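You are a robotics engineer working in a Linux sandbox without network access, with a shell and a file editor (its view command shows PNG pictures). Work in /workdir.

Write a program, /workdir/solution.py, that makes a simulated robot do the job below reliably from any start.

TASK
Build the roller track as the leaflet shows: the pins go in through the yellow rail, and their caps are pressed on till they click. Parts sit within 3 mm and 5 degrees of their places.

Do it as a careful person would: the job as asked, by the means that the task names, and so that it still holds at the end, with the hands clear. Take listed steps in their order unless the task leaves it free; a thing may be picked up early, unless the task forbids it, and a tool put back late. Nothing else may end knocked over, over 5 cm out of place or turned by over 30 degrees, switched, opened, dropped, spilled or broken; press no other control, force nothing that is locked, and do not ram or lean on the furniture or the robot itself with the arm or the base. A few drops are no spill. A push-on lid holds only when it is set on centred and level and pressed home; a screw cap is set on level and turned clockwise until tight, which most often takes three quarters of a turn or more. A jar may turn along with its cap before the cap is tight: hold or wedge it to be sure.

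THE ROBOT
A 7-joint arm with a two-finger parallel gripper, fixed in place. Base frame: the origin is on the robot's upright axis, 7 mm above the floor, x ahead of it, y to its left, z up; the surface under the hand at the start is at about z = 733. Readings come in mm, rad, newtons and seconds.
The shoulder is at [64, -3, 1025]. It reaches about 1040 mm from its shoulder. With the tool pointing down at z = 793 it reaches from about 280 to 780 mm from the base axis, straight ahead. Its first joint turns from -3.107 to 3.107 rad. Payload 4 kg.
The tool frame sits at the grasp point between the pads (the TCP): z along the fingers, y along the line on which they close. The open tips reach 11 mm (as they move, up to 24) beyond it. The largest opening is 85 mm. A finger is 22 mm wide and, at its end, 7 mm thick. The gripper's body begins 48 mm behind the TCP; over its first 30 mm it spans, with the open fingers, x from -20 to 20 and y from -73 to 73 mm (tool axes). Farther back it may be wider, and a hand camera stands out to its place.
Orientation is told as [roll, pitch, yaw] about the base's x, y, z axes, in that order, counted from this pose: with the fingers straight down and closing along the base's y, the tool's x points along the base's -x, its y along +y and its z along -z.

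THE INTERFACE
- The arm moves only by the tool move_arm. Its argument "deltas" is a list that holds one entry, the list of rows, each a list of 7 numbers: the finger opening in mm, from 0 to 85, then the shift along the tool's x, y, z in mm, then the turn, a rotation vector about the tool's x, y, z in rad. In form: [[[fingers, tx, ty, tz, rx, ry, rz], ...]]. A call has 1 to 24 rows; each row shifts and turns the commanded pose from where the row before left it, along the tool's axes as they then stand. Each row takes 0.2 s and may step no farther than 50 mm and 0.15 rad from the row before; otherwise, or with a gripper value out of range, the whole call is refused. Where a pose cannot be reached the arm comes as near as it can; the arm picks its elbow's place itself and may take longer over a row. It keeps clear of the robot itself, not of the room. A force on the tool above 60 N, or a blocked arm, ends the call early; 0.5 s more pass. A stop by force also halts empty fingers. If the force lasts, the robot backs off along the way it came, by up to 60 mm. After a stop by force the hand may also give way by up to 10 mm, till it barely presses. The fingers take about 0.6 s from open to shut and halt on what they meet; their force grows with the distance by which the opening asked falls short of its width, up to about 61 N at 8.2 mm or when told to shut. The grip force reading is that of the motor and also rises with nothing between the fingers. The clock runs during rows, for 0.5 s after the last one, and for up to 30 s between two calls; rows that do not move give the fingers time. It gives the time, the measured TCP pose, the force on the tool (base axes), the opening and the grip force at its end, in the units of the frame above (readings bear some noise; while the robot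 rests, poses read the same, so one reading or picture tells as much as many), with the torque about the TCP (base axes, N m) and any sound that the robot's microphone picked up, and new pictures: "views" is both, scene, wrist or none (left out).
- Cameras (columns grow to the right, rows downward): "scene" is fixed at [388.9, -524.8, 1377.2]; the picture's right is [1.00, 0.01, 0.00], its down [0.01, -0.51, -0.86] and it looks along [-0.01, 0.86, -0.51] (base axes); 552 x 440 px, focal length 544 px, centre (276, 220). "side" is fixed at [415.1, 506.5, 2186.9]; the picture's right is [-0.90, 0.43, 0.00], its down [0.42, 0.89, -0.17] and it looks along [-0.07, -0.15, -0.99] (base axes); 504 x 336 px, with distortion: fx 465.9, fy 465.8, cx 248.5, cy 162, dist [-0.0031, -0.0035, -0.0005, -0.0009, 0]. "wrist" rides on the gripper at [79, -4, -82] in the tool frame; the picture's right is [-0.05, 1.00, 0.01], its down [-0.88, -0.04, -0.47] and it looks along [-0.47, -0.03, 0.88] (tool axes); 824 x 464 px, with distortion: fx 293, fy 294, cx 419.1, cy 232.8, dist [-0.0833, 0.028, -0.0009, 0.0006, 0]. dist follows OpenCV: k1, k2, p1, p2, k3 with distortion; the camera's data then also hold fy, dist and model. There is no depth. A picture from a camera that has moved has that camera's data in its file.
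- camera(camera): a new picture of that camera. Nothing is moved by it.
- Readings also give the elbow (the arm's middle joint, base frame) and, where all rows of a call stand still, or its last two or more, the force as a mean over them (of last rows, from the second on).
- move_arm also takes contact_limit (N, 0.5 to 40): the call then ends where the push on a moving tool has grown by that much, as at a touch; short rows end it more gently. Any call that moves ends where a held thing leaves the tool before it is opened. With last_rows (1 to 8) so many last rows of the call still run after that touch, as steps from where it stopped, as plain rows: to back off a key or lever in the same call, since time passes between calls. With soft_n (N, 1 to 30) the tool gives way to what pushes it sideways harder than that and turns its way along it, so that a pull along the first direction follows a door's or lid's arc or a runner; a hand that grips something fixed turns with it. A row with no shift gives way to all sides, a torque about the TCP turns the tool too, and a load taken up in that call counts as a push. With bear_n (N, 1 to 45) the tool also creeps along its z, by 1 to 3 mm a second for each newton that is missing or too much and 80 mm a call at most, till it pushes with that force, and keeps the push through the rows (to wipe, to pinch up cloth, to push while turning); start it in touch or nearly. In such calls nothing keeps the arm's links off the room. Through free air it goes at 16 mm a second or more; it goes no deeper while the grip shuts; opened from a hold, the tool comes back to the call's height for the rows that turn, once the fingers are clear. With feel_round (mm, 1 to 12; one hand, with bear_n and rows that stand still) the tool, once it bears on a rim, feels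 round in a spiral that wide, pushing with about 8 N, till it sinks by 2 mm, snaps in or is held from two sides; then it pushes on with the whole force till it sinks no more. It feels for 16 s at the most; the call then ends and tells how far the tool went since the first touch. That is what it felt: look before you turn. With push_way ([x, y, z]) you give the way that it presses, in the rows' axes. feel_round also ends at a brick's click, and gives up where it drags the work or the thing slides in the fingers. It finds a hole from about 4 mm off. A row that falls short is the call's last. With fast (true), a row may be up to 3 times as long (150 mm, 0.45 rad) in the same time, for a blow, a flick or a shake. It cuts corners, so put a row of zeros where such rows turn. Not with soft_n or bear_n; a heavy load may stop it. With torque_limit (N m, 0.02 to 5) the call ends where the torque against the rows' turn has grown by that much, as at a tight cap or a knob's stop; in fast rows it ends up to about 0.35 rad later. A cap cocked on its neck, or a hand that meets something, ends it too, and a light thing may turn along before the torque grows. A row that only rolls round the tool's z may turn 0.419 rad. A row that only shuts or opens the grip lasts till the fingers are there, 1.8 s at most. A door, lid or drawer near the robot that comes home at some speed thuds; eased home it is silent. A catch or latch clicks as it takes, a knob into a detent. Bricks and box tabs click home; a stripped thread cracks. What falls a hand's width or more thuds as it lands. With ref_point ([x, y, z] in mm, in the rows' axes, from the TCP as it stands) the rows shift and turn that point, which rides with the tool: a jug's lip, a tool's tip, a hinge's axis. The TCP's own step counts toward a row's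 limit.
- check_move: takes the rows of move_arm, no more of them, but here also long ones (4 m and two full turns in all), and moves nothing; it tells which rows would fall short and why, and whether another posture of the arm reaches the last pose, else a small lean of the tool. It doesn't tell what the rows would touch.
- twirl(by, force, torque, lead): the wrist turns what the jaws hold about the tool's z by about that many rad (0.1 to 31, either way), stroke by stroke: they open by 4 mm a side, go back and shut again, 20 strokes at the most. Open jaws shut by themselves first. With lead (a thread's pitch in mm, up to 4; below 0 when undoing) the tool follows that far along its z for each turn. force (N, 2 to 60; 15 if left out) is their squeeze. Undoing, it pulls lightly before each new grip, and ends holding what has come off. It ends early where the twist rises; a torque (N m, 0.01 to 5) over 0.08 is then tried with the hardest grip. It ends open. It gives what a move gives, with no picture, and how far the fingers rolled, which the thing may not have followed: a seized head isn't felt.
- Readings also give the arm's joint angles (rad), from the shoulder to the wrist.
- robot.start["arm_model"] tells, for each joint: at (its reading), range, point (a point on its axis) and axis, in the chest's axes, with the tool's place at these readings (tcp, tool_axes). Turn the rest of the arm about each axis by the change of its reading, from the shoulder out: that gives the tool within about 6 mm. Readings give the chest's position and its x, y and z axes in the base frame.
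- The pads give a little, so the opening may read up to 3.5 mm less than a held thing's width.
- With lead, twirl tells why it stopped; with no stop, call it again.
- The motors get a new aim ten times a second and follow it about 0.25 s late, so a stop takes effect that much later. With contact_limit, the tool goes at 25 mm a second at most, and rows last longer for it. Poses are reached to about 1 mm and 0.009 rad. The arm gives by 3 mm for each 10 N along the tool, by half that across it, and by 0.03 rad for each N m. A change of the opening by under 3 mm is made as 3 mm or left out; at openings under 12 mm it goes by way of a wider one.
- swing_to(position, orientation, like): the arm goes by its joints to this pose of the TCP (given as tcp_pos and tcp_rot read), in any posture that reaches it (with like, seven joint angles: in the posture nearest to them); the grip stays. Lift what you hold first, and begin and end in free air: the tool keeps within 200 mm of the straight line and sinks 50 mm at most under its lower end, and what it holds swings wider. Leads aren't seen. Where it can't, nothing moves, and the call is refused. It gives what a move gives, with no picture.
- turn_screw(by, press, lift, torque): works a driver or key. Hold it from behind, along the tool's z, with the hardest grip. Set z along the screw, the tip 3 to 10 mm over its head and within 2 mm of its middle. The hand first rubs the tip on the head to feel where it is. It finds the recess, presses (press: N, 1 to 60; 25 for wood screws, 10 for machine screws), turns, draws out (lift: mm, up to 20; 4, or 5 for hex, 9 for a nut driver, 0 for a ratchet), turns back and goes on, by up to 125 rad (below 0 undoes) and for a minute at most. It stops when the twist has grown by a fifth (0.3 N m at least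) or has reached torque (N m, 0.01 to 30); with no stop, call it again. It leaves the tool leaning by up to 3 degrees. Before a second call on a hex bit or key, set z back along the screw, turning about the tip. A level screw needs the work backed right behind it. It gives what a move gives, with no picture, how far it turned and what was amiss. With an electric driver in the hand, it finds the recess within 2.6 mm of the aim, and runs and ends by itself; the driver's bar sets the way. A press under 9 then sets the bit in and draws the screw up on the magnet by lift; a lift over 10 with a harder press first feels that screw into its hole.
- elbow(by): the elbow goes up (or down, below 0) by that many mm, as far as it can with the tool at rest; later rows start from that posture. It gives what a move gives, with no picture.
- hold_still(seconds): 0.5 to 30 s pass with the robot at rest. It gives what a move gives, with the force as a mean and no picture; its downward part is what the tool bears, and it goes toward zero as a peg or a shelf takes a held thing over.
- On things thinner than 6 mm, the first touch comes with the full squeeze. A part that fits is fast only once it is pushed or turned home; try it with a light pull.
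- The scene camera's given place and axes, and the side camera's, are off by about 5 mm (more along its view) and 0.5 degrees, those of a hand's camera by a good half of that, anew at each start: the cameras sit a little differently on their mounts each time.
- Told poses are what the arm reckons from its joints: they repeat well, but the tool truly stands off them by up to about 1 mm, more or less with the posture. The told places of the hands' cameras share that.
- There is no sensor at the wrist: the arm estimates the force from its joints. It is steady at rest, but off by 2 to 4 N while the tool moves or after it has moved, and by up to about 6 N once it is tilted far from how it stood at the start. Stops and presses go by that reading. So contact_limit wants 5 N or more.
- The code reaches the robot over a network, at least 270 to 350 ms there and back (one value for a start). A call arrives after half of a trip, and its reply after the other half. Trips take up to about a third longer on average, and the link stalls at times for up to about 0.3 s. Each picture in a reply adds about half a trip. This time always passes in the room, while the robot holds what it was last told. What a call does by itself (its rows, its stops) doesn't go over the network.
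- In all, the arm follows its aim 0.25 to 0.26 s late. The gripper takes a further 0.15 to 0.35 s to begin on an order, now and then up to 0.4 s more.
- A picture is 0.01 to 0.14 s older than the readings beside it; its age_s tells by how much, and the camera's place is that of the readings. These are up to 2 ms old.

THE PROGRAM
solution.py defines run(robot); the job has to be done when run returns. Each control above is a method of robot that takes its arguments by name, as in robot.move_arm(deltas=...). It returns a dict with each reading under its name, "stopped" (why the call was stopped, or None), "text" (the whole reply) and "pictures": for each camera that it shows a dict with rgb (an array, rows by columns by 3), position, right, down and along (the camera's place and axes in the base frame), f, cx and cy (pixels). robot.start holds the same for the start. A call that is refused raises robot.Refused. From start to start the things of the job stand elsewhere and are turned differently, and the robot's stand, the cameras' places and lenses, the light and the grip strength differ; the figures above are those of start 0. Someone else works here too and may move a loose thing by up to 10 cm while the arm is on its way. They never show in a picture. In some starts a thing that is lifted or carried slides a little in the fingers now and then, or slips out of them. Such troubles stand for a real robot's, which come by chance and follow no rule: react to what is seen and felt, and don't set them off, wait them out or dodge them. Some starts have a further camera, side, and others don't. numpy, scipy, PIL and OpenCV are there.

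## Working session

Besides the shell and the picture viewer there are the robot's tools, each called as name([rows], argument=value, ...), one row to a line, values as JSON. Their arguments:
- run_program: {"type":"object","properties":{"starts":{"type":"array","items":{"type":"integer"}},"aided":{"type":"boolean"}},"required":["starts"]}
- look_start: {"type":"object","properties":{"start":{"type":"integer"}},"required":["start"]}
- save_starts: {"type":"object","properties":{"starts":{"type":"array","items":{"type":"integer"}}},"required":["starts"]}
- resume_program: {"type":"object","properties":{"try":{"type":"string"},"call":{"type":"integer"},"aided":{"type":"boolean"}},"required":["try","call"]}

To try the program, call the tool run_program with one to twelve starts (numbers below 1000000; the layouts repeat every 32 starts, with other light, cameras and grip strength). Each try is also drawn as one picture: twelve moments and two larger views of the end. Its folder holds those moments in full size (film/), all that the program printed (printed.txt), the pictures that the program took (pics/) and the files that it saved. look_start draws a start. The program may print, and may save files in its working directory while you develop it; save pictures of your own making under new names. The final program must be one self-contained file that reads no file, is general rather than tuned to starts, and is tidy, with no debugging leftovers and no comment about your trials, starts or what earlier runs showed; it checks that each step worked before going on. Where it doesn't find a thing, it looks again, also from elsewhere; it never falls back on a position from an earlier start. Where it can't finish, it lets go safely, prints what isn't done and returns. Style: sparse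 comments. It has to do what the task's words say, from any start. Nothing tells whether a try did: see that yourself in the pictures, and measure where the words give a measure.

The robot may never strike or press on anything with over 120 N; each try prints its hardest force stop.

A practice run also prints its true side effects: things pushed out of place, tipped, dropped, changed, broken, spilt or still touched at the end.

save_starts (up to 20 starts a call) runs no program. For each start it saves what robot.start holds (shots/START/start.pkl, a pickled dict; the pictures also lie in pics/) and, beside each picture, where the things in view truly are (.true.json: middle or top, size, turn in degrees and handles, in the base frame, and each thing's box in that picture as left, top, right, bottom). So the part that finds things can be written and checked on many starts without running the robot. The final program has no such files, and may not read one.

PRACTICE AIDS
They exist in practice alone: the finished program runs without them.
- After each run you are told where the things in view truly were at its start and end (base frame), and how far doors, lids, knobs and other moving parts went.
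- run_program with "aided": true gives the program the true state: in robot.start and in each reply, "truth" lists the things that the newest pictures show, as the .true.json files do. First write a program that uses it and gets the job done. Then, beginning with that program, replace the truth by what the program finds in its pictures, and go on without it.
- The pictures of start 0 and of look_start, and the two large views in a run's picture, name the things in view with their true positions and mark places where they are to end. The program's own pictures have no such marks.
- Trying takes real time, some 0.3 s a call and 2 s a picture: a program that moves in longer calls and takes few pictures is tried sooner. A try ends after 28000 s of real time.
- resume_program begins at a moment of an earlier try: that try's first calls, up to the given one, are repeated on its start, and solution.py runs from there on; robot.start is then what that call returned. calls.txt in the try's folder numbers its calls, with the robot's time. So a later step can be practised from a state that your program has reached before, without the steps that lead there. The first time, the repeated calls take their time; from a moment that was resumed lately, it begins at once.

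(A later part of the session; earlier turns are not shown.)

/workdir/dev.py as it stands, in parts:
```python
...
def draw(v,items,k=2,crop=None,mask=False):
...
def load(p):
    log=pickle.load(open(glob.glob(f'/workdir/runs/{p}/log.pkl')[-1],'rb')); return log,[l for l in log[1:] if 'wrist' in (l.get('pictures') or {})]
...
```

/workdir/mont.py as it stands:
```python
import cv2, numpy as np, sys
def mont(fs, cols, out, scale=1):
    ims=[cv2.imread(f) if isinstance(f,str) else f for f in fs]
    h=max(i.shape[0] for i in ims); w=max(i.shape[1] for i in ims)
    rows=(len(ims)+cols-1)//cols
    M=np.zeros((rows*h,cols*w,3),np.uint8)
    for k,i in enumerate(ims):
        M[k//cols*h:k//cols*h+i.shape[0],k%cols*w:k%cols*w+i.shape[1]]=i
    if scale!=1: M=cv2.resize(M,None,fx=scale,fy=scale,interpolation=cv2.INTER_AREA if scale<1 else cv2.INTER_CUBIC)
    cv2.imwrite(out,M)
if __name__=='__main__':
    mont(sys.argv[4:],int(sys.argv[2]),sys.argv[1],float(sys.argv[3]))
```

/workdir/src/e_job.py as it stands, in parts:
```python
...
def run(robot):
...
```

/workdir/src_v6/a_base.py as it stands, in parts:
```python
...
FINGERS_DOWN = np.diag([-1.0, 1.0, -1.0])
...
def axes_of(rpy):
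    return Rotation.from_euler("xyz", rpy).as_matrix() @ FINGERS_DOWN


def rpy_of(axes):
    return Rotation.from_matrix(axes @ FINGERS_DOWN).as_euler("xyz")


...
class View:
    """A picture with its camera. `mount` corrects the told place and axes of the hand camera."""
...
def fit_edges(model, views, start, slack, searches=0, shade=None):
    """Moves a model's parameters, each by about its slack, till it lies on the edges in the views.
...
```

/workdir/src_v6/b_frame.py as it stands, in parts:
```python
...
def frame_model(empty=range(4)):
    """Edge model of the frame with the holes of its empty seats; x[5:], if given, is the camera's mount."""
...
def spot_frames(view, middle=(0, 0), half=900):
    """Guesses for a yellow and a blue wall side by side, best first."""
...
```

View /workdir/runs/039_start352/film.png

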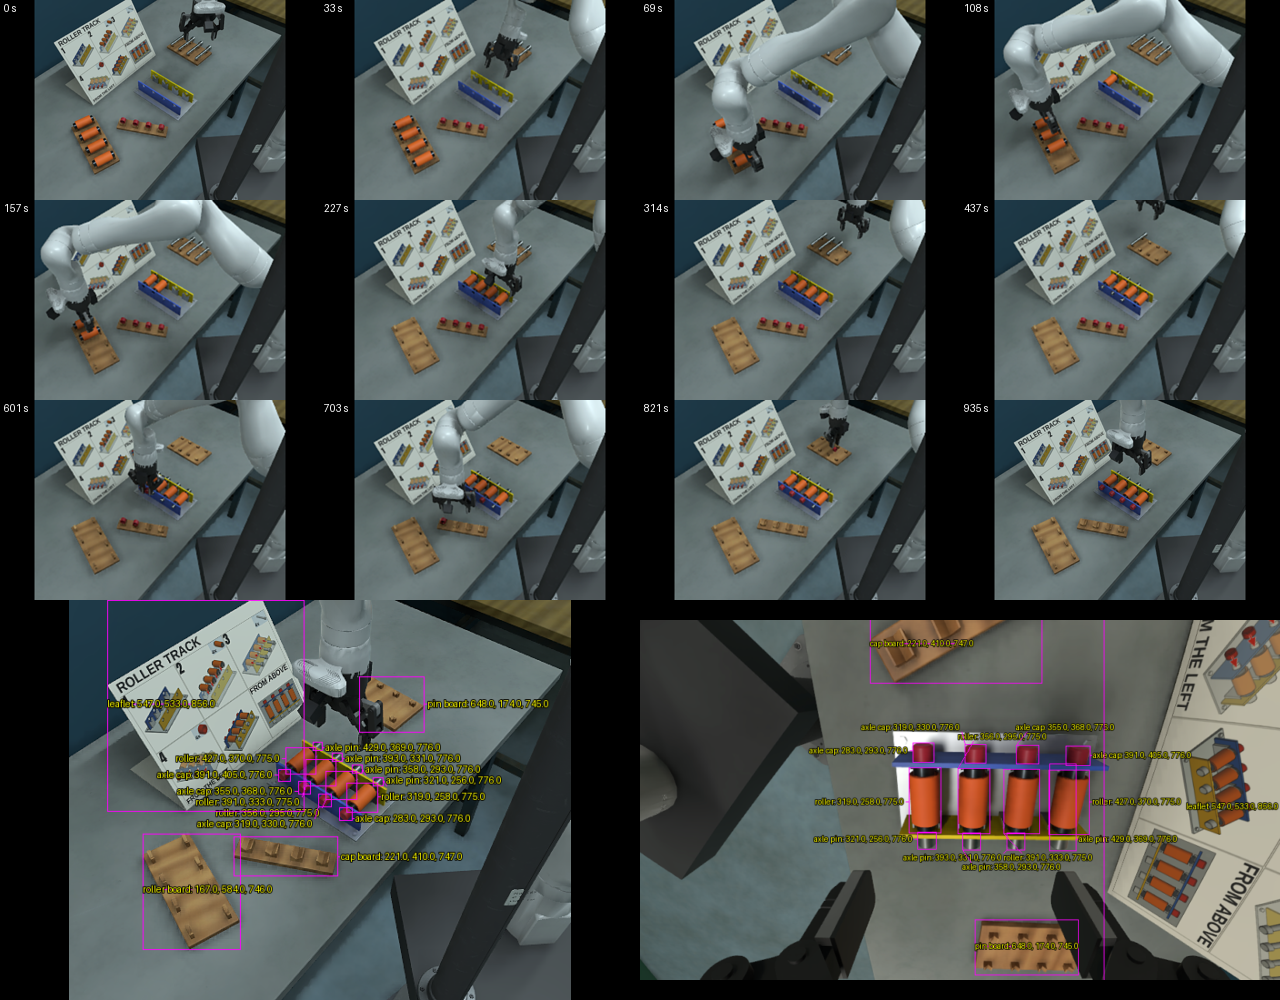

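run_program(starts=[363,364,365,366,367,368,369,370,371,372,373])

```text
start 363: the program ran to its end; ended at 801 s after 409 calls; force stops 0; side effects: none; picture: runs/040_start363/film.png
truly, at the start (base frame, mm): roller middle [205.0, 508.0, 767.0], turned -114.0 degrees; axle pin middle [582.0, 109.0, 761.0], turned -30.0 degrees; roller middle [231.0, 559.0, 767.0], turned -117.0 degrees; axle pin middle [606.0, 151.0, 761.0], turned -27.0 degrees; roller middle [257.0, 610.0, 767.0], turned -118.0 degrees; axle pin middle [630.0, 193.0, 761.0], turned -32.0 degrees; roller middle [284.0, 660.0, 767.0], turned 59.0 degrees; axle pin middle [654.0, 234.0, 761.0], turned -30.0 degrees; axle cap middle [410.0, 418.0, 767.0], turned 77.0 degrees; axle cap middle [414.0, 467.0, 767.0], turned -94.0 degrees; axle cap middle [418.0, 517.0, 767.0], turned -94.0 degrees; axle cap middle [423.0, 566.0, 767.0], turned -94.0 degrees; cap board middle [415.0, 492.0, 748.0], turned -5.0 degrees; roller board middle [244.0, 584.0, 747.0], turned -27.0 degrees; pin board middle [612.0, 176.0, 745.0], turned -30.0 degrees
truly, at the end (base frame, mm): roller middle [519.0, 377.0, 776.0], turned 47.0 degrees; axle pin middle [521.0, 375.0, 776.0], turned 47.0 degrees; roller middle [484.0, 339.0, 776.0], turned 47.0 degrees; axle pin middle [486.0, 337.0, 776.0], turned 47.0 degrees; roller middle [413.0, 263.0, 776.0], turned 47.0 degrees; axle pin middle [451.0, 299.0, 776.0], turned 47.0 degrees; roller middle [449.0, 301.0, 776.0], turned 47.0 degrees; axle pin middle [415.0, 261.0, 776.0], turned 47.0 degrees; axle cap middle [483.0, 411.0, 776.0], turned -133.0 degrees; axle cap middle [448.0, 373.0, 776.0], turned 47.0 degrees; axle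 cap middle [412.0, 335.0, 776.0], turned -135.0 degrees; axle cap middle [377.0, 297.0, 776.0], turned 47.0 degrees; cap board middle [415.0, 491.0, 748.0], turned -5.0 degrees; pin board middle [611.0, 175.0, 745.0], turned -30.0 degrees; roller board middle [244.0, 583.0, 747.0], turned -27.0 degrees; leaflet middle [630.0, 633.0, 874.0], turned -49.0 degrees
The track is built: four rollers, four pins, and four caps that clicked.

start 364: the program ran to its end; ended at 778 s after 390 calls; force stops 0; side effects: none; picture: runs/040_start364/film.png
truly, at the start (base frame, mm): roller middle [540.0, 110.0, 770.0], turned -136.0 degrees; axle pin middle [171.0, 475.0, 764.0], turned -85.0 degrees; roller middle [584.0, 150.0, 770.0], turned -137.0 degrees; axle pin middle [204.0, 513.0, 764.0], turned -52.0 degrees; roller middle [628.0, 190.0, 770.0], turned -135.0 degrees; axle pin middle [250.0, 541.0, 764.0], turned -161.0 degrees; roller middle [672.0, 231.0, 770.0], turned -136.0 degrees; axle pin middle [270.0, 587.0, 764.0], turned 2.0 degrees; axle cap middle [300.0, 297.0, 770.0], turned -149.0 degrees; axle cap middle [325.0, 335.0, 770.0], turned -125.0 degrees; axle cap middle [350.0, 373.0, 770.0], turned -125.0 degrees; axle cap middle [375.0, 411.0, 770.0], turned 4.0 degrees; cap board middle [337.0, 354.0, 750.0], turned -33.0 degrees; roller board middle [606.0, 170.0, 750.0], turned -47.0 degrees; leaflet middle [737.0, 476.0, 879.0], turned -59.0 degrees
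truly, at the end (base frame, mm): roller middle [507.0, 347.0, 779.0], turned 40.0 degrees; axle pin middle [509.0, 344.0, 780.0], turned 40.0 degrees; roller middle [466.0, 312.0, 779.0], turned 40.0 degrees; axle pin middle [468.0, 310.0, 780.0], turned 40.0 degrees; roller middle [425.0, 277.0, 779.0], turned 40.0 degrees; axle pin middle [427.0, 275.0, 780.0], turned 40.0 degrees; roller middle [383.0, 242.0, 779.0], turned 40.0 degrees; axle pin middle [385.0, 240.0, 780.0], turned 40.0 degrees; axle cap middle [474.0, 386.0, 780.0], turned 40.0 degrees; axle cap middle [432.0, 352.0, 780.0], turned 40.0 degrees; axle cap middle [391.0, 317.0, 780.0], turned 40.0 degrees; axle cap middle [350.0, 282.0, 780.0], turned -140.0 degrees; cap board middle [337.0, 353.0, 750.0], turned -33.0 degrees; roller board middle [606.0, 170.0, 750.0], turned -47.0 degrees; pin board middle [215.0, 537.0, 748.0], turned -42.0 degrees; leaflet middle [737.0, 476.0, 879.0], turned -59.0 degrees
The track is built: four rollers, four pins, and four caps that clicked.

start 365: the program ran to its end; ended at 978 s after 491 calls; force stops 0; side effects: none; picture: runs/040_start365/film.png
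truly, at the start (base frame, mm): roller middle [216.0, 523.0, 771.0], turned 132.0 degrees; axle pin middle [722.0, 128.0, 763.0], turned -27.0 degrees; roller middle [262.0, 564.0, 771.0], turned -143.0 degrees; axle pin middle [747.0, 173.0, 763.0], turned -27.0 degrees; roller middle [307.0, 605.0, 771.0], turned -133.0 degrees; axle pin middle [772.0, 218.0, 763.0], turned -31.0 degrees; roller middle [353.0, 646.0, 771.0], turned -48.0 degrees; axle pin middle [797.0, 264.0, 763.0], turned -31.0 degrees; axle cap middle [379.0, 420.0, 770.0], turned -80.0 degrees; axle cap middle [392.0, 466.0, 770.0], turned -100.0 degrees; axle cap middle [405.0, 513.0, 770.0], turned -106.0 degrees; axle cap middle [419.0, 559.0, 770.0], turned -104.0 degrees; roller board middle [284.0, 584.0, 749.0], turned -48.0 degrees; cap board middle [398.0, 490.0, 749.0], turned -16.0 degrees
truly, at the end (base frame, mm): roller middle [561.0, 459.0, 779.0], turned 44.0 degrees; axle pin middle [563.0, 457.0, 780.0], turned 44.0 degrees; roller middle [521.0, 420.0, 779.0], turned 44.0 degrees; axle pin middle [523.0, 418.0, 780.0], turned 44.0 degrees; roller middle [441.0, 343.0, 779.0], turned 44.0 degrees; axle pin middle [483.0, 380.0, 780.0], turned 44.0 degrees; roller middle [481.0, 382.0, 779.0], turned 44.0 degrees; axle pin middle [443.0, 341.0, 780.0], turned 44.0 degrees; axle cap middle [524.0, 497.0, 780.0], turned 48.0 degrees; axle cap middle [484.0, 459.0, 780.0], turned 44.0 degrees; axle cap middle [444.0, 420.0, 780.0], turned 44.0 degrees; axle cap middle [404.0, 381.0, 780.0], turned 55.0 degrees; cap board middle [398.0, 490.0, 749.0], turned -16.0 degrees; leaflet middle [684.0, 606.0, 873.0], turned -58.0 degrees; roller board middle [284.0, 584.0, 749.0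], turned -48.0 degrees; pin board middle [752.0, 200.0, 747.0], turned -29.0 degrees
Setback: the pin does not go in
Setback: the pin does not go in
Setback: the pin cannot be fitted as it is held
The track is built: four rollers, four pins, and four caps that clicked.

start 366: the program ran to its end; ended at 848 s after 424 calls; force stops 0; side effects: none; picture: runs/040_start366/film.png
truly, at the start (base frame, mm): roller middle [679.0, 156.0, 768.0], turned -23.0 degrees; axle pin middle [259.0, 507.0, 761.0], turned -137.0 degrees; roller middle [704.0, 210.0, 768.0], turned -115.0 degrees; axle pin middle [304.0, 530.0, 761.0], turned -138.0 degrees; roller middle [729.0, 263.0, 768.0], turned 65.0 degrees; axle pin middle [359.0, 532.0, 761.0], turned -32.0 degrees; roller middle [754.0, 317.0, 768.0], turned -115.0 degrees; axle pin middle [392.0, 576.0, 761.0], turned 10.0 degrees; axle cap middle [402.0, 436.0, 767.0], turned 128.0 degrees; axle cap middle [442.0, 468.0, 767.0], turned 129.0 degrees; axle cap middle [482.0, 499.0, 767.0], turned 153.0 degrees; axle cap middle [523.0, 530.0, 767.0], turned 127.0 degrees; pin board middle [322.0, 548.0, 745.0], turned -63.0 degrees
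truly, at the end (base frame, mm): roller middle [616.0, 374.0, 776.0], turned 43.0 degrees; axle pin middle [618.0, 371.0, 777.0], turned 43.0 degrees; roller middle [576.0, 338.0, 776.0], turned 43.0 degrees; axle pin middle [578.0, 335.0, 777.0], turned 43.0 degrees; roller middle [537.0, 301.0, 776.0], turned 43.0 degrees; axle pin middle [539.0, 299.0, 777.0], turned 43.0 degrees; roller middle [498.0, 265.0, 776.0], turned 42.0 degrees; axle pin middle [500.0, 263.0, 777.0], turned 42.0 degrees; axle cap middle [581.0, 411.0, 777.0], turned 43.0 degrees; axle cap middle [541.0, 375.0, 777.0], turned -137.0 degrees; axle cap middle [502.0, 339.0, 777.0], turned 43.0 degrees; axle cap middle [463.0, 303.0, 777.0], turned 43.0 degrees; cap board middle [462.0, 483.0, 747.0], turned -52.0 degrees; roller board middle [716.0, 237.0, 747.0], turned -25.0 degrees; pin board middle [322.0, 548.0, 745.0], turned -63.0 degrees; leaflet middle [748.0, 614.0, 868.0], turned -38.0 degrees
Setback: the part slipped out of the fingers
The track is built: four rollers, four pins, and four caps that clicked.

start 367: the program ran to its end; ended at 811 s after 404 calls; force stops 0; side effects: none; picture: runs/040_start367/film.png
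truly, at the start (base frame, mm): roller middle [647.0, 109.0, 775.0], turned 150.0 degrees; axle pin middle [174.0, 563.0, 768.0], turned -66.0 degrees; roller middle [679.0, 159.0, 775.0], turned 57.0 degrees; axle pin middle [220.0, 584.0, 768.0], turned -66.0 degrees; roller middle [711.0, 209.0, 775.0], turned -123.0 degrees; axle pin middle [265.0, 604.0, 768.0], turned -66.0 degrees; roller middle [743.0, 260.0, 775.0], turned 57.0 degrees; axle pin middle [311.0, 625.0, 768.0], turned -66.0 degrees; axle cap middle [205.0, 394.0, 773.0], turned 13.0 degrees; axle cap middle [255.0, 405.0, 773.0], turned 13.0 degrees; axle cap middle [305.0, 416.0, 773.0], turned -100.0 degrees; axle cap middle [355.0, 427.0, 773.0], turned 13.0 degrees; cap board middle [280.0, 411.0, 754.0], turned -77.0 degrees; pin board middle [239.0, 601.0, 752.0], turned -66.0 degrees
truly, at the end (base frame, mm): roller middle [507.0, 405.0, 783.0], turned 47.0 degrees; axle pin middle [509.0, 403.0, 784.0], turned 47.0 degrees; roller middle [470.0, 366.0, 783.0], turned 47.0 degrees; axle pin middle [472.0, 364.0, 784.0], turned 47.0 degrees; roller middle [433.0, 326.0, 783.0], turned 47.0 degrees; axle pin middle [436.0, 324.0, 784.0], turned 47.0 degrees; roller middle [397.0, 287.0, 783.0], turned 47.0 degrees; axle pin middle [399.0, 285.0, 784.0], turned 47.0 degrees; axle cap middle [470.0, 440.0, 784.0], turned 47.0 degrees; axle cap middle [432.0, 401.0, 784.0], turned 112.0 degrees; axle cap middle [396.0, 362.0, 784.0], turned 47.0 degrees; axle cap middle [359.0, 323.0, 784.0], turned 47.0 degrees; cap board middle [279.0, 411.0, 754.0], turned -77.0 degrees; leaflet middle [644.0, 590.0, 867.0], turned -62.0 degrees; pin board middle [239.0, 601.0, 752.0], turned -66.0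 degrees; roller board middle [695.0, 183.0, 754.0], turned -33.0 degrees
The track is built: four rollers, four pins, and four caps that clicked.

start 368: the program ran to its end; ended at 847 s after 400 calls; force stops 0; side effects: none; picture: runs/040_start368/film.png
truly, at the start (base frame, mm): roller middle [795.0, 272.0, 765.0], turned -107.0 degrees; axle pin middle [318.0, 634.0, 758.0], turned 86.0 degrees; roller middle [776.0, 216.0, 765.0], turned -105.0 degrees; axle pin middle [283.0, 598.0, 758.0], turned 86.0 degrees; roller middle [756.0, 160.0, 765.0], turned -105.0 degrees; axle pin middle [248.0, 563.0, 758.0], turned 175.0 degrees; roller middle [737.0, 104.0, 765.0], turned -97.0 degrees; axle pin middle [214.0, 528.0, 758.0], turned 175.0 degrees; axle cap middle [264.0, 351.0, 766.0], turned 44.0 degrees; axle cap middle [296.0, 384.0, 766.0], turned 44.0 degrees; axle cap middle [327.0, 417.0, 766.0], turned 44.0 degrees; axle cap middle [359.0, 449.0, 766.0], turned -63.0 degrees; cap board middle [311.0, 400.0, 745.0], turned -44.0 degrees; pin board middle [271.0, 575.0, 742.0], turned 135.0 degrees
truly, at the end (base frame, mm): roller middle [416.0, 288.0, 773.0], turned 44.0 degrees; axle pin middle [418.0, 286.0, 774.0], turned 44.0 degrees; roller middle [455.0, 325.0, 773.0], turned 44.0 degrees; axle pin middle [457.0, 323.0, 774.0], turned 44.0 degrees; roller middle [494.0, 362.0, 773.0], turned 44.0 degrees; axle pin middle [496.0, 360.0, 774.0], turned 44.0 degrees; roller middle [533.0, 399.0, 773.0], turned 44.0 degrees; axle pin middle [535.0, 396.0, 774.0], turned 44.0 degrees; axle cap middle [497.0, 436.0, 774.0], turned 44.0 degrees; axle cap middle [458.0, 399.0, 774.0], turned -136.0 degrees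; axle cap middle [420.0, 363.0, 774.0], turned 44.0 degrees; axle cap middle [381.0, 325.0, 774.0], turned 44.0 degrees; cap board middle [311.0, 400.0, 745.0], turned -44.0 degrees; pin board middle [271.0, 576.0, 742.0], turned 135.0 degrees; leaflet middle [672.0, 633.0, 861.0], turned -49.0 degrees; roller board middle [765.0, 187.0, 744.0], turned 161.0 degrees
The track is built: four rollers, four pins, and four caps that clicked.

start 369: the program ran to its end; ended at 772 s after 408 calls; force stops 0; side effects: none; picture: runs/040_start369/film.png
truly, at the start (base frame, mm): roller middle [629.0, 81.0, 782.0], turned -123.0 degrees; axle pin middle [232.0, 358.0, 775.0], turned -28.0 degrees; roller middle [662.0, 131.0, 782.0], turned 57.0 degrees; axle pin middle [266.0, 395.0, 775.0], turned -42.0 degrees; roller middle [695.0, 181.0, 782.0], turned 57.0 degrees; axle pin middle [300.0, 433.0, 775.0], turned -42.0 degrees; roller middle [728.0, 232.0, 782.0], turned 57.0 degrees; axle pin middle [334.0, 470.0, 775.0], turned -57.0 degrees; axle cap middle [370.0, 333.0, 781.0], turned 29.0 degrees; axle cap middle [411.0, 356.0, 781.0], turned 29.0 degrees; axle cap middle [453.0, 379.0, 781.0], turned 29.0 degrees; axle cap middle [494.0, 402.0, 781.0], turned 30.0 degrees; pin board middle [277.0, 419.0, 759.0], turned -42.0 degrees; cap board middle [432.0, 368.0, 761.0], turned -61.0 degrees
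truly, at the end (base frame, mm): roller middle [570.0, 293.0, 790.0], turned 43.0 degrees; axle pin middle [572.0, 291.0, 791.0], turned 43.0 degrees; roller middle [531.0, 256.0, 790.0], turned 43.0 degrees; axle pin middle [533.0, 254.0, 791.0], turned 43.0 degrees; roller middle [491.0, 218.0, 790.0], turned 43.0 degrees; axle pin middle [493.0, 216.0, 791.0], turned 43.0 degrees; roller middle [452.0, 181.0, 790.0], turned 44.0 degrees; axle pin middle [454.0, 179.0, 791.0], turned 44.0 degrees; axle cap middle [534.0, 331.0, 791.0], turned -137.0 degrees; axle cap middle [495.0, 294.0, 791.0], turned -137.0 degrees; axle cap middle [455.0, 256.0, 791.0], turned -137.0 degrees; axle cap middle [416.0, 219.0, 791.0], turned -137.0 degrees; cap board middle [430.0, 367.0, 761.0], turned -61.0 degrees; roller board middle [679.0, 157.0, 760.0], turned -33.0 degrees; pin board middle [276.0, 419.0, 759.0], turned -43.0 degrees; leaflet middle [713.0, 502.0, 880.0], turned -40.0 degrees
The track is built: four rollers, four pins, and four caps that clicked.

start 370: the program ran to its end; ended at 790 s after 421 calls; force stops 0; side effects: none; picture: runs/040_start370/film.png
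truly, at the start (base frame, mm): roller middle [177.0, 332.0, 785.0], turned -124.0 degrees; axle pin middle [697.0, -53.0, 771.0], turned -176.0 degrees; roller middle [215.0, 379.0, 785.0], turned -126.0 degrees; axle pin middle [695.0, 14.0, 778.0], turned -50.0 degrees; roller middle [254.0, 426.0, 785.0], turned 47.0 degrees; axle pin middle [691.0, 65.0, 778.0], turned 57.0 degrees; roller middle [293.0, 473.0, 785.0], turned 51.0 degrees; axle pin middle [687.0, 115.0, 778.0], turned 3.0 degrees; axle cap middle [373.0, 372.0, 783.0], turned 124.0 degrees; axle cap middle [400.0, 413.0, 783.0], turned 126.0 degrees; axle cap middle [426.0, 453.0, 783.0], turned 125.0 degrees; axle cap middle [452.0, 494.0, 783.0], turned 112.0 degrees; roller board middle [235.0, 403.0, 764.0], turned -39.0 degrees; cap board middle [413.0, 433.0, 763.0], turned -33.0 degrees
truly, at the end (base frame, mm): roller middle [529.0, 259.0, 794.0], turned 41.0 degrees; axle pin middle [531.0, 256.0, 794.0], turned 41.0 degrees; roller middle [488.0, 223.0, 794.0], turned 41.0 degrees; axle pin middle [449.0, 184.0, 794.0], turned 41.0 degrees; roller middle [446.0, 187.0, 794.0], turned 41.0 degrees; axle pin middle [490.0, 220.0, 794.0], turned 41.0 degrees; roller middle [405.0, 150.0, 794.0], turned 41.0 degrees; axle pin middle [408.0, 148.0, 794.0], turned 41.0 degrees; axle cap middle [495.0, 298.0, 794.0], turned -139.0 degrees; axle cap middle [453.0, 263.0, 794.0], turned 41.0 degrees; axle cap middle [412.0, 226.0, 794.0], turned -139.0 degrees; axle cap middle [371.0, 190.0, 794.0], turned 41.0 degrees; cap board middle [412.0, 431.0, 763.0], turned -33.0 degrees; roller board middle [234.0, 402.0, 764.0], turned -39.0 degrees; pin board middle [685.0, 38.0, 762.0],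 turned 4.0 degrees; leaflet middle [788.0, 381.0, 888.0], turned -53.0 degrees
The track is built: four rollers, four pins, and four caps that clicked.

start 371: the program ran to its end; ended at 728 s after 337 calls; force stops 0; side effects: none; picture: runs/040_start371/film.png
truly, at the start (base frame, mm): roller middle [711.0, 18.0, 769.0], turned -25.0 degrees; axle pin middle [261.0, 421.0, 762.0], turned 4.0 degrees; roller middle [739.0, 68.0, 769.0], turned -119.0 degrees; axle pin middle [308.0, 433.0, 762.0], turned 4.0 degrees; roller middle [767.0, 118.0, 769.0], turned -119.0 degrees; axle pin middle [355.0, 444.0, 762.0], turned 5.0 degrees; roller middle [795.0, 168.0, 769.0], turned -26.0 degrees; axle pin middle [401.0, 456.0, 762.0], turned 4.0 degrees; axle cap middle [436.0, 343.0, 769.0], turned 19.0 degrees; axle cap middle [482.0, 360.0, 769.0], turned 18.0 degrees; axle cap middle [528.0, 377.0, 769.0], turned 38.0 degrees; axle cap middle [574.0, 393.0, 769.0], turned 18.0 degrees; cap board middle [505.0, 368.0, 750.0], turned -70.0 degrees
truly, at the end (base frame, mm): roller middle [711.0, 18.0, 769.0], turned -25.0 degrees; axle pin middle [261.0, 421.0, 762.0], turned 4.0 degrees; roller middle [739.0, 68.0, 769.0], turned -119.0 degrees; axle pin middle [308.0, 433.0, 762.0], turned 4.0 degrees; roller middle [767.0, 118.0, 769.0], turned -119.0 degrees; axle pin middle [355.0, 444.0, 762.0], turned 5.0 degrees; roller middle [795.0, 168.0, 769.0], turned -26.0 degrees; axle pin middle [401.0, 456.0, 762.0], turned 4.0 degrees; axle cap middle [436.0, 343.0, 769.0], turned 19.0 degrees; axle cap middle [482.0, 360.0, 769.0], turned 18.0 degrees; axle cap middle [528.0, 377.0, 769.0], turned 38.0 degrees; axle cap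 middle [574.0, 393.0, 769.0], turned 18.0 degrees; roller board middle [753.0, 93.0, 749.0], turned -29.0 degrees; cap board middle [505.0, 368.0, 750.0], turned -70.0 degrees; leaflet middle [847.0, 314.0, 860.0], turned -45.0 degrees; pin board middle [329.0, 446.0, 747.0], turned -76.0 degrees
Not finished, as the frame cannot be found. Still to be fitted: 4 rollers, 4 pins, 4 caps.

start 372: the program ran to its end; ended at 756 s after 392 calls; force stops 0; side effects: none; picture: runs/040_start372/film.png
truly, at the start (base frame, mm): roller middle [663.0, 73.0, 774.0], turned -52.0 degrees; axle pin middle [292.0, 614.0, 768.0], turned 163.0 degrees; roller middle [618.0, 38.0, 774.0], turned 128.0 degrees; axle pin middle [278.0, 568.0, 768.0], turned 163.0 degrees; roller middle [572.0, 2.0, 774.0], turned -52.0 degrees; axle pin middle [264.0, 522.0, 768.0], turned 163.0 degrees; roller middle [527.0, -33.0, 774.0], turned -52.0 degrees; axle pin middle [250.0, 475.0, 768.0], turned 163.0 degrees; axle cap middle [205.0, 268.0, 772.0], turned -60.0 degrees; axle cap middle [249.0, 293.0, 772.0], turned -11.0 degrees; axle cap middle [293.0, 317.0, 772.0], turned -165.0 degrees; axle cap middle [337.0, 342.0, 772.0], turned -42.0 degrees; cap board middle [271.0, 305.0, 754.0], turned -61.0 degrees; pin board middle [279.0, 543.0, 752.0], turned 163.0 degrees
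truly, at the end (base frame, mm): roller middle [358.0, 205.0, 783.0], turned 41.0 degrees; axle pin middle [360.0, 203.0, 783.0], turned 41.0 degrees; roller middle [398.0, 239.0, 783.0], turned 41.0 degrees; axle pin middle [399.0, 237.0, 783.0], turned 41.0 degrees; roller middle [437.0, 273.0, 783.0], turned 41.0 degrees; axle pin middle [439.0, 271.0, 783.0], turned 41.0 degrees; roller middle [477.0, 307.0, 783.0], turned 41.0 degrees; axle pin middle [479.0, 305.0, 783.0], turned 41.0 degrees; axle cap middle [445.0, 345.0, 783.0], turned 41.0 degrees; axle cap middle [405.0, 311.0, 783.0], turned 41.0 degrees; axle cap middle [365.0, 277.0, 783.0], turned 41.0 degrees; axle cap middle [326.0, 243.0, 783.0], turned 41.0 degrees; cap board middle [271.0, 305.0, 754.0], turned -61.0 degrees; pin board middle [279.0, 543.0, 752.0], turned 163.0 degrees; roller board middle [595.0, 20.0, 754.0], turned 128.0 degrees; leaflet middle [670.0, 524.0, 875.0], turned -54.0 degrees
The track is built: four rollers, four pins, and four caps that clicked.

start 373: the program ran to its end; ended at 826 s after 408 calls; force stops 0; side effects: none; picture: runs/040_start373/film.png
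truly, at the start (base frame, mm): roller middle [835.0, 192.0, 780.0], turned -54.0 degrees; axle pin middle [364.0, 640.0, 773.0], turned 170.0 degrees; roller middle [788.0, 159.0, 780.0], turned -145.0 degrees; axle pin middle [352.0, 593.0, 773.0], turned 180.0 degrees; roller middle [740.0, 126.0, 780.0], turned -139.0 degrees; axle pin middle [339.0, 546.0, 773.0], turned 151.0 degrees; roller middle [692.0, 93.0, 780.0], turned -145.0 degrees; axle pin middle [327.0, 499.0, 773.0], turned 160.0 degrees; axle cap middle [425.0, 359.0, 781.0], turned -6.0 degrees; axle cap middle [437.0, 402.0, 781.0], turned -106.0 degrees; axle cap middle [448.0, 445.0, 781.0], turned -106.0 degrees; axle cap middle [459.0, 488.0, 781.0], turned -106.0 degrees; roller board middle [764.0, 143.0, 760.0], turned 125.0 degrees
truly, at the end (base frame, mm): roller middle [459.0, 261.0, 788.0], turned 39.0 degrees; axle pin middle [461.0, 258.0, 789.0], turned 39.0 degrees; roller middle [500.0, 293.0, 788.0], turned 39.0 degrees; axle pin middle [502.0, 291.0, 789.0], turned 39.0 degrees; roller middle [541.0, 326.0, 788.0], turned 38.0 degrees; axle pin middle [543.0, 324.0, 789.0], turned 38.0 degrees; roller middle [582.0, 360.0, 788.0], turned 39.0 degrees; axle pin middle [584.0, 357.0, 789.0], turned 39.0 degrees; axle cap middle [551.0, 399.0, 789.0], turned 39.0 degrees; axle cap middle [510.0, 366.0, 789.0], turned 39.0 degrees; axle cap middle [469.0, 333.0, 789.0], turned 39.0 degrees; axle cap middle [428.0, 300.0, 789.0], turned 39.0 degrees; cap board middle [442.0, 423.0, 760.0], turned -15.0 degrees; pin board middle [353.0, 568.0, 758.0], turned 165.0 degrees; leaflet middle [730.0, 533.0, 871.0], turned -59.0 degrees; roller board middle [763.0, 142.0, 760.0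], turned 125.0 degrees
The track is built: four rollers, four pins, and four caps that clicked.
```

View /workdir/runs/040_start371/film.png

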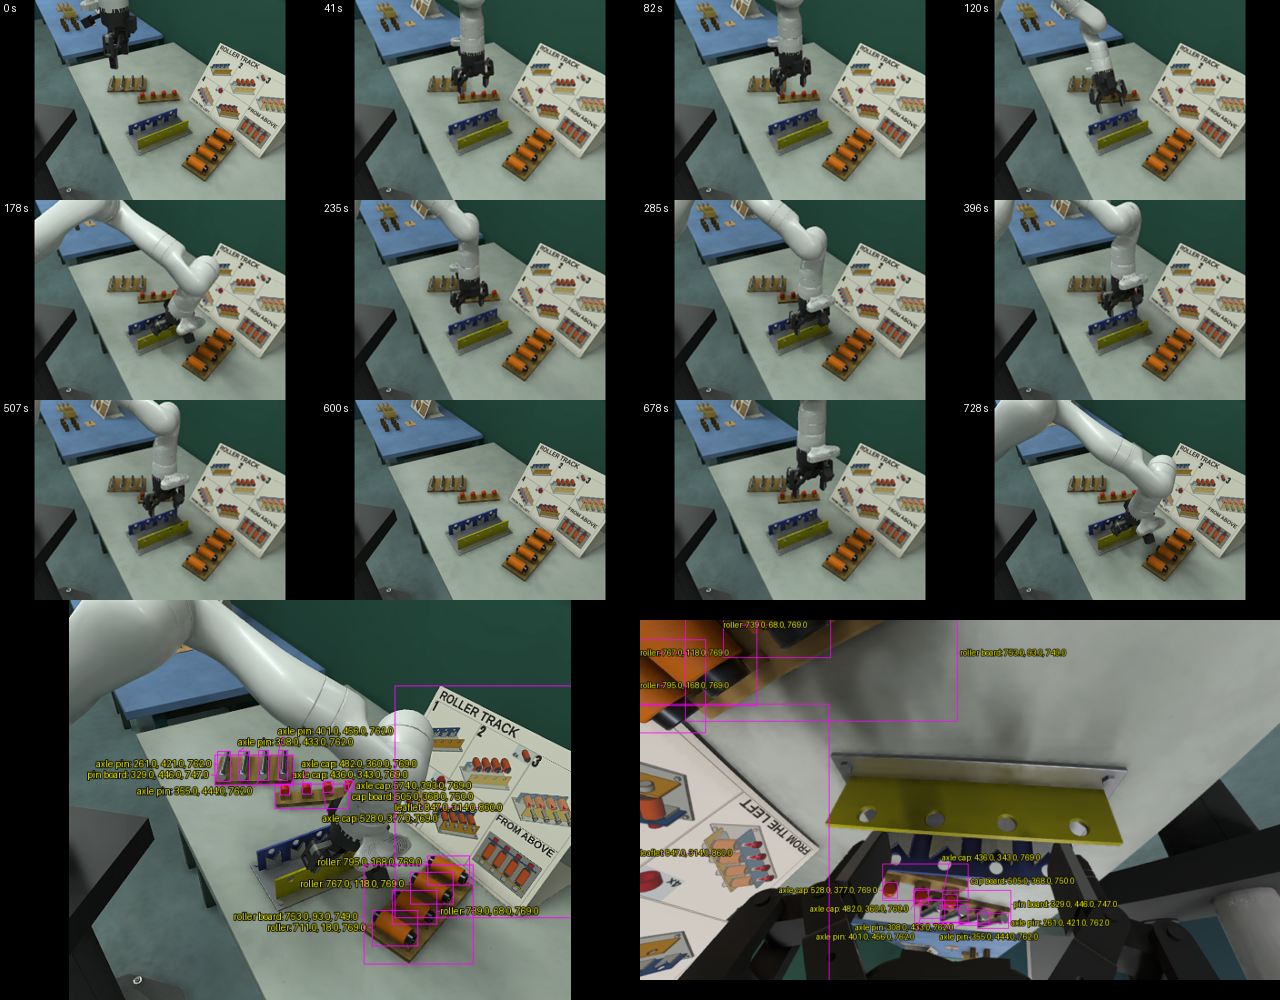

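```bash
cd /workdir && ls runs/040_start371 && ls runs/040_start371/pics | head -30 && ls runs/040_start371/pics | wc -l && head -30 runs/040_start371/calls.txt | cut -c1-200; cat dev.py; cat runs/040_start371/pics/$(ls runs/040_start371/pics | grep json | sed -n 4p)
```

```text
calls.txt
film
film.png
pics
printed.txt
solution.py
000_scene.json
000_scene.png
000_side.json
000_side.png
000_wrist.json
000_wrist.png
006_wrist.json
006_wrist.png
009_wrist.json
009_wrist.png
011_wrist.json
011_wrist.png
014_wrist.json
014_wrist.png
016_wrist.json
016_wrist.png
019_wrist.json
019_wrist.png
021_wrist.json
021_wrist.png
026_wrist.json
026_wrist.png
028_wrist.json
028_wrist.png
031_wrist.json
031_wrist.png
033_wrist.json
033_wrist.png
036_wrist.json
036_wrist.png
314
1 0.9 s move_arm
2 1.9 s move_arm
3 6.0 s swing_to
4 9.2 s move_arm
5 10.4 s move_arm
6 12.4 s move_arm
7 13.7 s move_arm
8 15.6 s move_arm
9 17.0 s move_arm
10 20.6 s move_arm
11 21.9 s move_arm
12 25.3 s move_arm
13 26.5 s move_arm
14 27.9 s move_arm
15 29.1 s move_arm
16 31.0 s move_arm
17 32.3 s move_arm
18 35.4 s move_arm
19 41.1 s move_arm
20 42.4 s move_arm
21 44.2 s move_arm
22 45.5 s move_arm
23 47.3 s move_arm
24 48.6 s move_arm
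25 52.2 s move_arm
26 53.4 s move_arm
27 56.8 s move_arm
28 58.1 s move_arm
29 59.5 s move_arm
30 60.7 s move_arm
import glob, pickle, json, os, sys, time
import numpy as np, cv2
np.set_printoptions(suppress=True,precision=2,linewidth=200)
for _f in sorted(glob.glob('/workdir/src/*.py')): exec(compile(open(_f).read(),_f,'exec'))
from mont import mont
def bgr(v): return np.clip(v.rgb[...,::-1],0,255).astype(np.uint8).copy()
def draw(v,items,k=2,crop=None,mask=False):
    im=bgr(v)
    if mask:
        im=(255*(im/255.)**.6).astype(np.uint8)
    im=cv2.resize(im,None,fx=k,fy=k,interpolation=cv2.INTER_CUBIC)
    if mask:
        cs,_=cv2.findContours(cv2.resize(1-v.free,None,fx=k,fy=k,interpolation=cv2.INTER_NEAREST),cv2.RETR_LIST,cv2.CHAIN_APPROX_NONE); cv2.drawContours(im,cs,-1,(255,0,255),1)
    for model,x in items:
        P,T,ok=model(x,v,True); uv=v.project(P); ok=ok&v.sees(uv)
        for q in uv[ok]: cv2.circle(im,tuple((((q+.5)*k-.5)*16).round().astype(int)),14,(0,255,0),-1,cv2.LINE_AA,4)
    if crop is not None:
        c,h,w=crop; c=np.array(c)*k
        im=cv2.getRectSubPix(im,(int(2*w*k),int(2*h*k)),(float(round(c[0]))-.5,float(round(c[1]))-.5))
    return im
def load(p):
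    log=pickle.load(open(glob.glob(f'/workdir/runs/{p}/log.pkl')[-1],'rb')); return log,[l for l in log[1:] if 'wrist' in (l.get('pictures') or {})]
def truth(log):
    T={}
    for l in log:
        for t in l.get('truth',[]): T[t['name'],tuple(t['centre'])]=t
    return list(T.values())
NAMES={'roller':'roller','pin':'axle pin','cap':'axle cap'}
def dataset():
    cal=pickle.load(open('/workdir/cal.pkl','rb'))
    for p,x in cal.items():
        log,R=load(p); yield p,log,[View(r,mount=x[5:]) for r in R],Frame(x)
def calib(p):
    log,_=load(p)
    f=f'/workdir/runs/{p}/cal.npy'
    if not os.path.exists(f):
        V=[View(l) for l in log[1:] if 'find_frame' in l['_tag'] and 'wrist' in (l.get('pictures') or {})][-7:]
        fr=spot_frames(V[0],V[0].tcp,300)[0]
        x=np.r_[fit_edges(frame_model(),V[:1],fr.x,(10,10,15,.08,0),shade=rail_shade)[0],np.zeros(6)]
        for _ in range(2): x,s=fit_edges(frame_model(),V,x,(5,5,8,.03,.04,3,3,3,.006,.006,.006),shade=rail_shade)
        np.save(f,x)
    x=np.load(f); return log,Frame(x),x[5:]
import re
KINDS={'roller':ROLLER,'pin':PIN,'cap':CAP}
def looks(p):
    log,fr,m=calib(p)
    for line in open(f'/workdir/runs/{p}/notes.txt'):
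        g=re.match(r'#(\d+) seen (\w+) \[([^\]]*)\]',line)
        if g:
            i=int(g[1]); R=[l for l in log[1:i+1] if 'wrist' in (l.get('pictures') or {})][-3:]
            T={tuple(t['centre']):t for r in R for t in r.get('truth',[]) if t['name']==NAMES[g[2]]}
            yield i,KINDS[g[2]],np.array(g[3].split(),float),[View(r,mount=m) for r in R],fr,list(T.values())

def drawp(v,parts,**k): return draw(v,[(p.kind.model,p) for p in parts],**k)
{"position": [480.8, 214.7, 1017.6], "right": [0.6871, 0.7235, -0.0663], "down": [0.673, -0.5994, 0.4334], "along": [0.2739, -0.3423, -0.8988], "f": 298.1, "cx": 423.1, "cy": 231.3, "fy": 297.8, "dist": [-0.079, 0.0082, 0.0003, 0.0013, 0], "model": "radial", "age_s": 0.025}
```

save_starts(starts=[371])

```text
shots/371: start.pkl, pics/000_scene.true.json, pics/000_wrist.true.json, pics/000_side.true.json
```

```bash
cd /workdir && cat mont.py && cat > replay.py <<'EOF'
from dev import *
def replies(run):
    d=f'/workdir/runs/{run}/pics/'
    out={}
    j0=json.load(open(d+'000_wrist.json'))
    A0=np.array([j0['right'],j0['down'],j0['along']]).T
    inT=FINGERS_DOWN.T@A0; off=np.array([79,-4,-82.])
    s=f"/workdir/shots/{run.split('start')[1]}/start.pkl"
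    if os.path.exists(s):
        st=pickle.load(open(s,'rb')); T=axes_of(st['tcp_rot']); inT=T.T@A0; off=(np.array(j0['position'])-st['tcp_pos'])@T
    for f in sorted(glob.glob(d+'*_wrist.json')):
        j=json.load(open(f)); j['rgb']=cv2.imread(f[:-4]+'png')[...,::-1]
        T=np.array([j['right'],j['down'],j['along']]).T@inT.T
        u,_,vt=np.linalg.svd(T); T=u@vt
        out[int(os.path.basename(f).split('_')[0])]=dict(pictures={'wrist':j},tcp_pos=j['position']-T@off,tcp_rot=rpy_of(T),gripper_width=85)
    return out
EOF
cat > t371.py <<'EOF'
from replay import *
R=replies('040_start371'); ks=sorted(R)[1:]
print(ks[:30])
V=[View(R[k]) for k in ks[:7]]
fr=spot_frames(V[0],V[0].tcp,300); print([f.x for f in fr])
x0,s=fit_edges(frame_model(),V[:1],fr[0].x,(10,10,15,.08,0),shade=rail_shade); print(x0,s)
x=np.r_[x0,np.zeros(6)]
for _ in range(4):
    x,s=fit_edges(frame_model(),V,x,(5,5,8,.03,.04,3,3,3,.006,.006,.006),shade=rail_shade); print(x,s)
ims=[draw(v,[(frame_model(),x)],k=1) for v in V]
ims.append(ims[0]*0)
cv2.imwrite('v/a.png',np.vstack([np.hstack(ims[i:i+2]) for i in range(0,8,2)]))
EOF
sleep 20; python3 t371.py
```

```text
import cv2, numpy as np, sys
def mont(fs, cols, out, scale=1):
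    ims=[cv2.imread(f) if isinstance(f,str) else f for f in fs]
    h=max(i.shape[0] for i in ims); w=max(i.shape[1] for i in ims)
    rows=(len(ims)+cols-1)//cols
    M=np.zeros((rows*h,cols*w,3),np.uint8)
    for k,i in enumerate(ims):
        M[k//cols*h:k//cols*h+i.shape[0],k%cols*w:k%cols*w+i.shape[1]]=i
    if scale!=1: M=cv2.resize(M,None,fx=scale,fy=scale,interpolation=cv2.INTER_AREA if scale<1 else cv2.INTER_CUBIC)
    cv2.imwrite(out,M)
if __name__=='__main__':
    mont(sys.argv[4:],int(sys.argv[2]),sys.argv[1],float(sys.argv[3]))
[6, 9, 11, 14, 16, 19, 21, 26, 28, 31, 33, 36, 39, 41, 47, 49, 52, 55, 57, 60, 63, 65, 70, 72, 75, 77, 80, 82, 85, 90]
[array([551.27, 156.95, 777.16,   0.7 ,   0.96])]
[554.92 151.6  762.17   0.73   0.96] 0.89293295
[551.89 146.52 779.2    0.72   0.93  -5.78   7.89  -4.84   0.    -0.     0.01] 0.39952114
[552.62 149.77 786.16   0.72   0.93  -4.07   9.33 -11.77   0.     0.     0.  ] 0.41444755
[548.1  152.84 781.2    0.73   0.93  -6.53   2.25  -9.59   0.     0.01  -0.  ] 0.5549228
[546.   154.   778.08   0.74   0.93  -9.56  -1.62  -7.62  -0.     0.02  -0.02] 0.5525492
```

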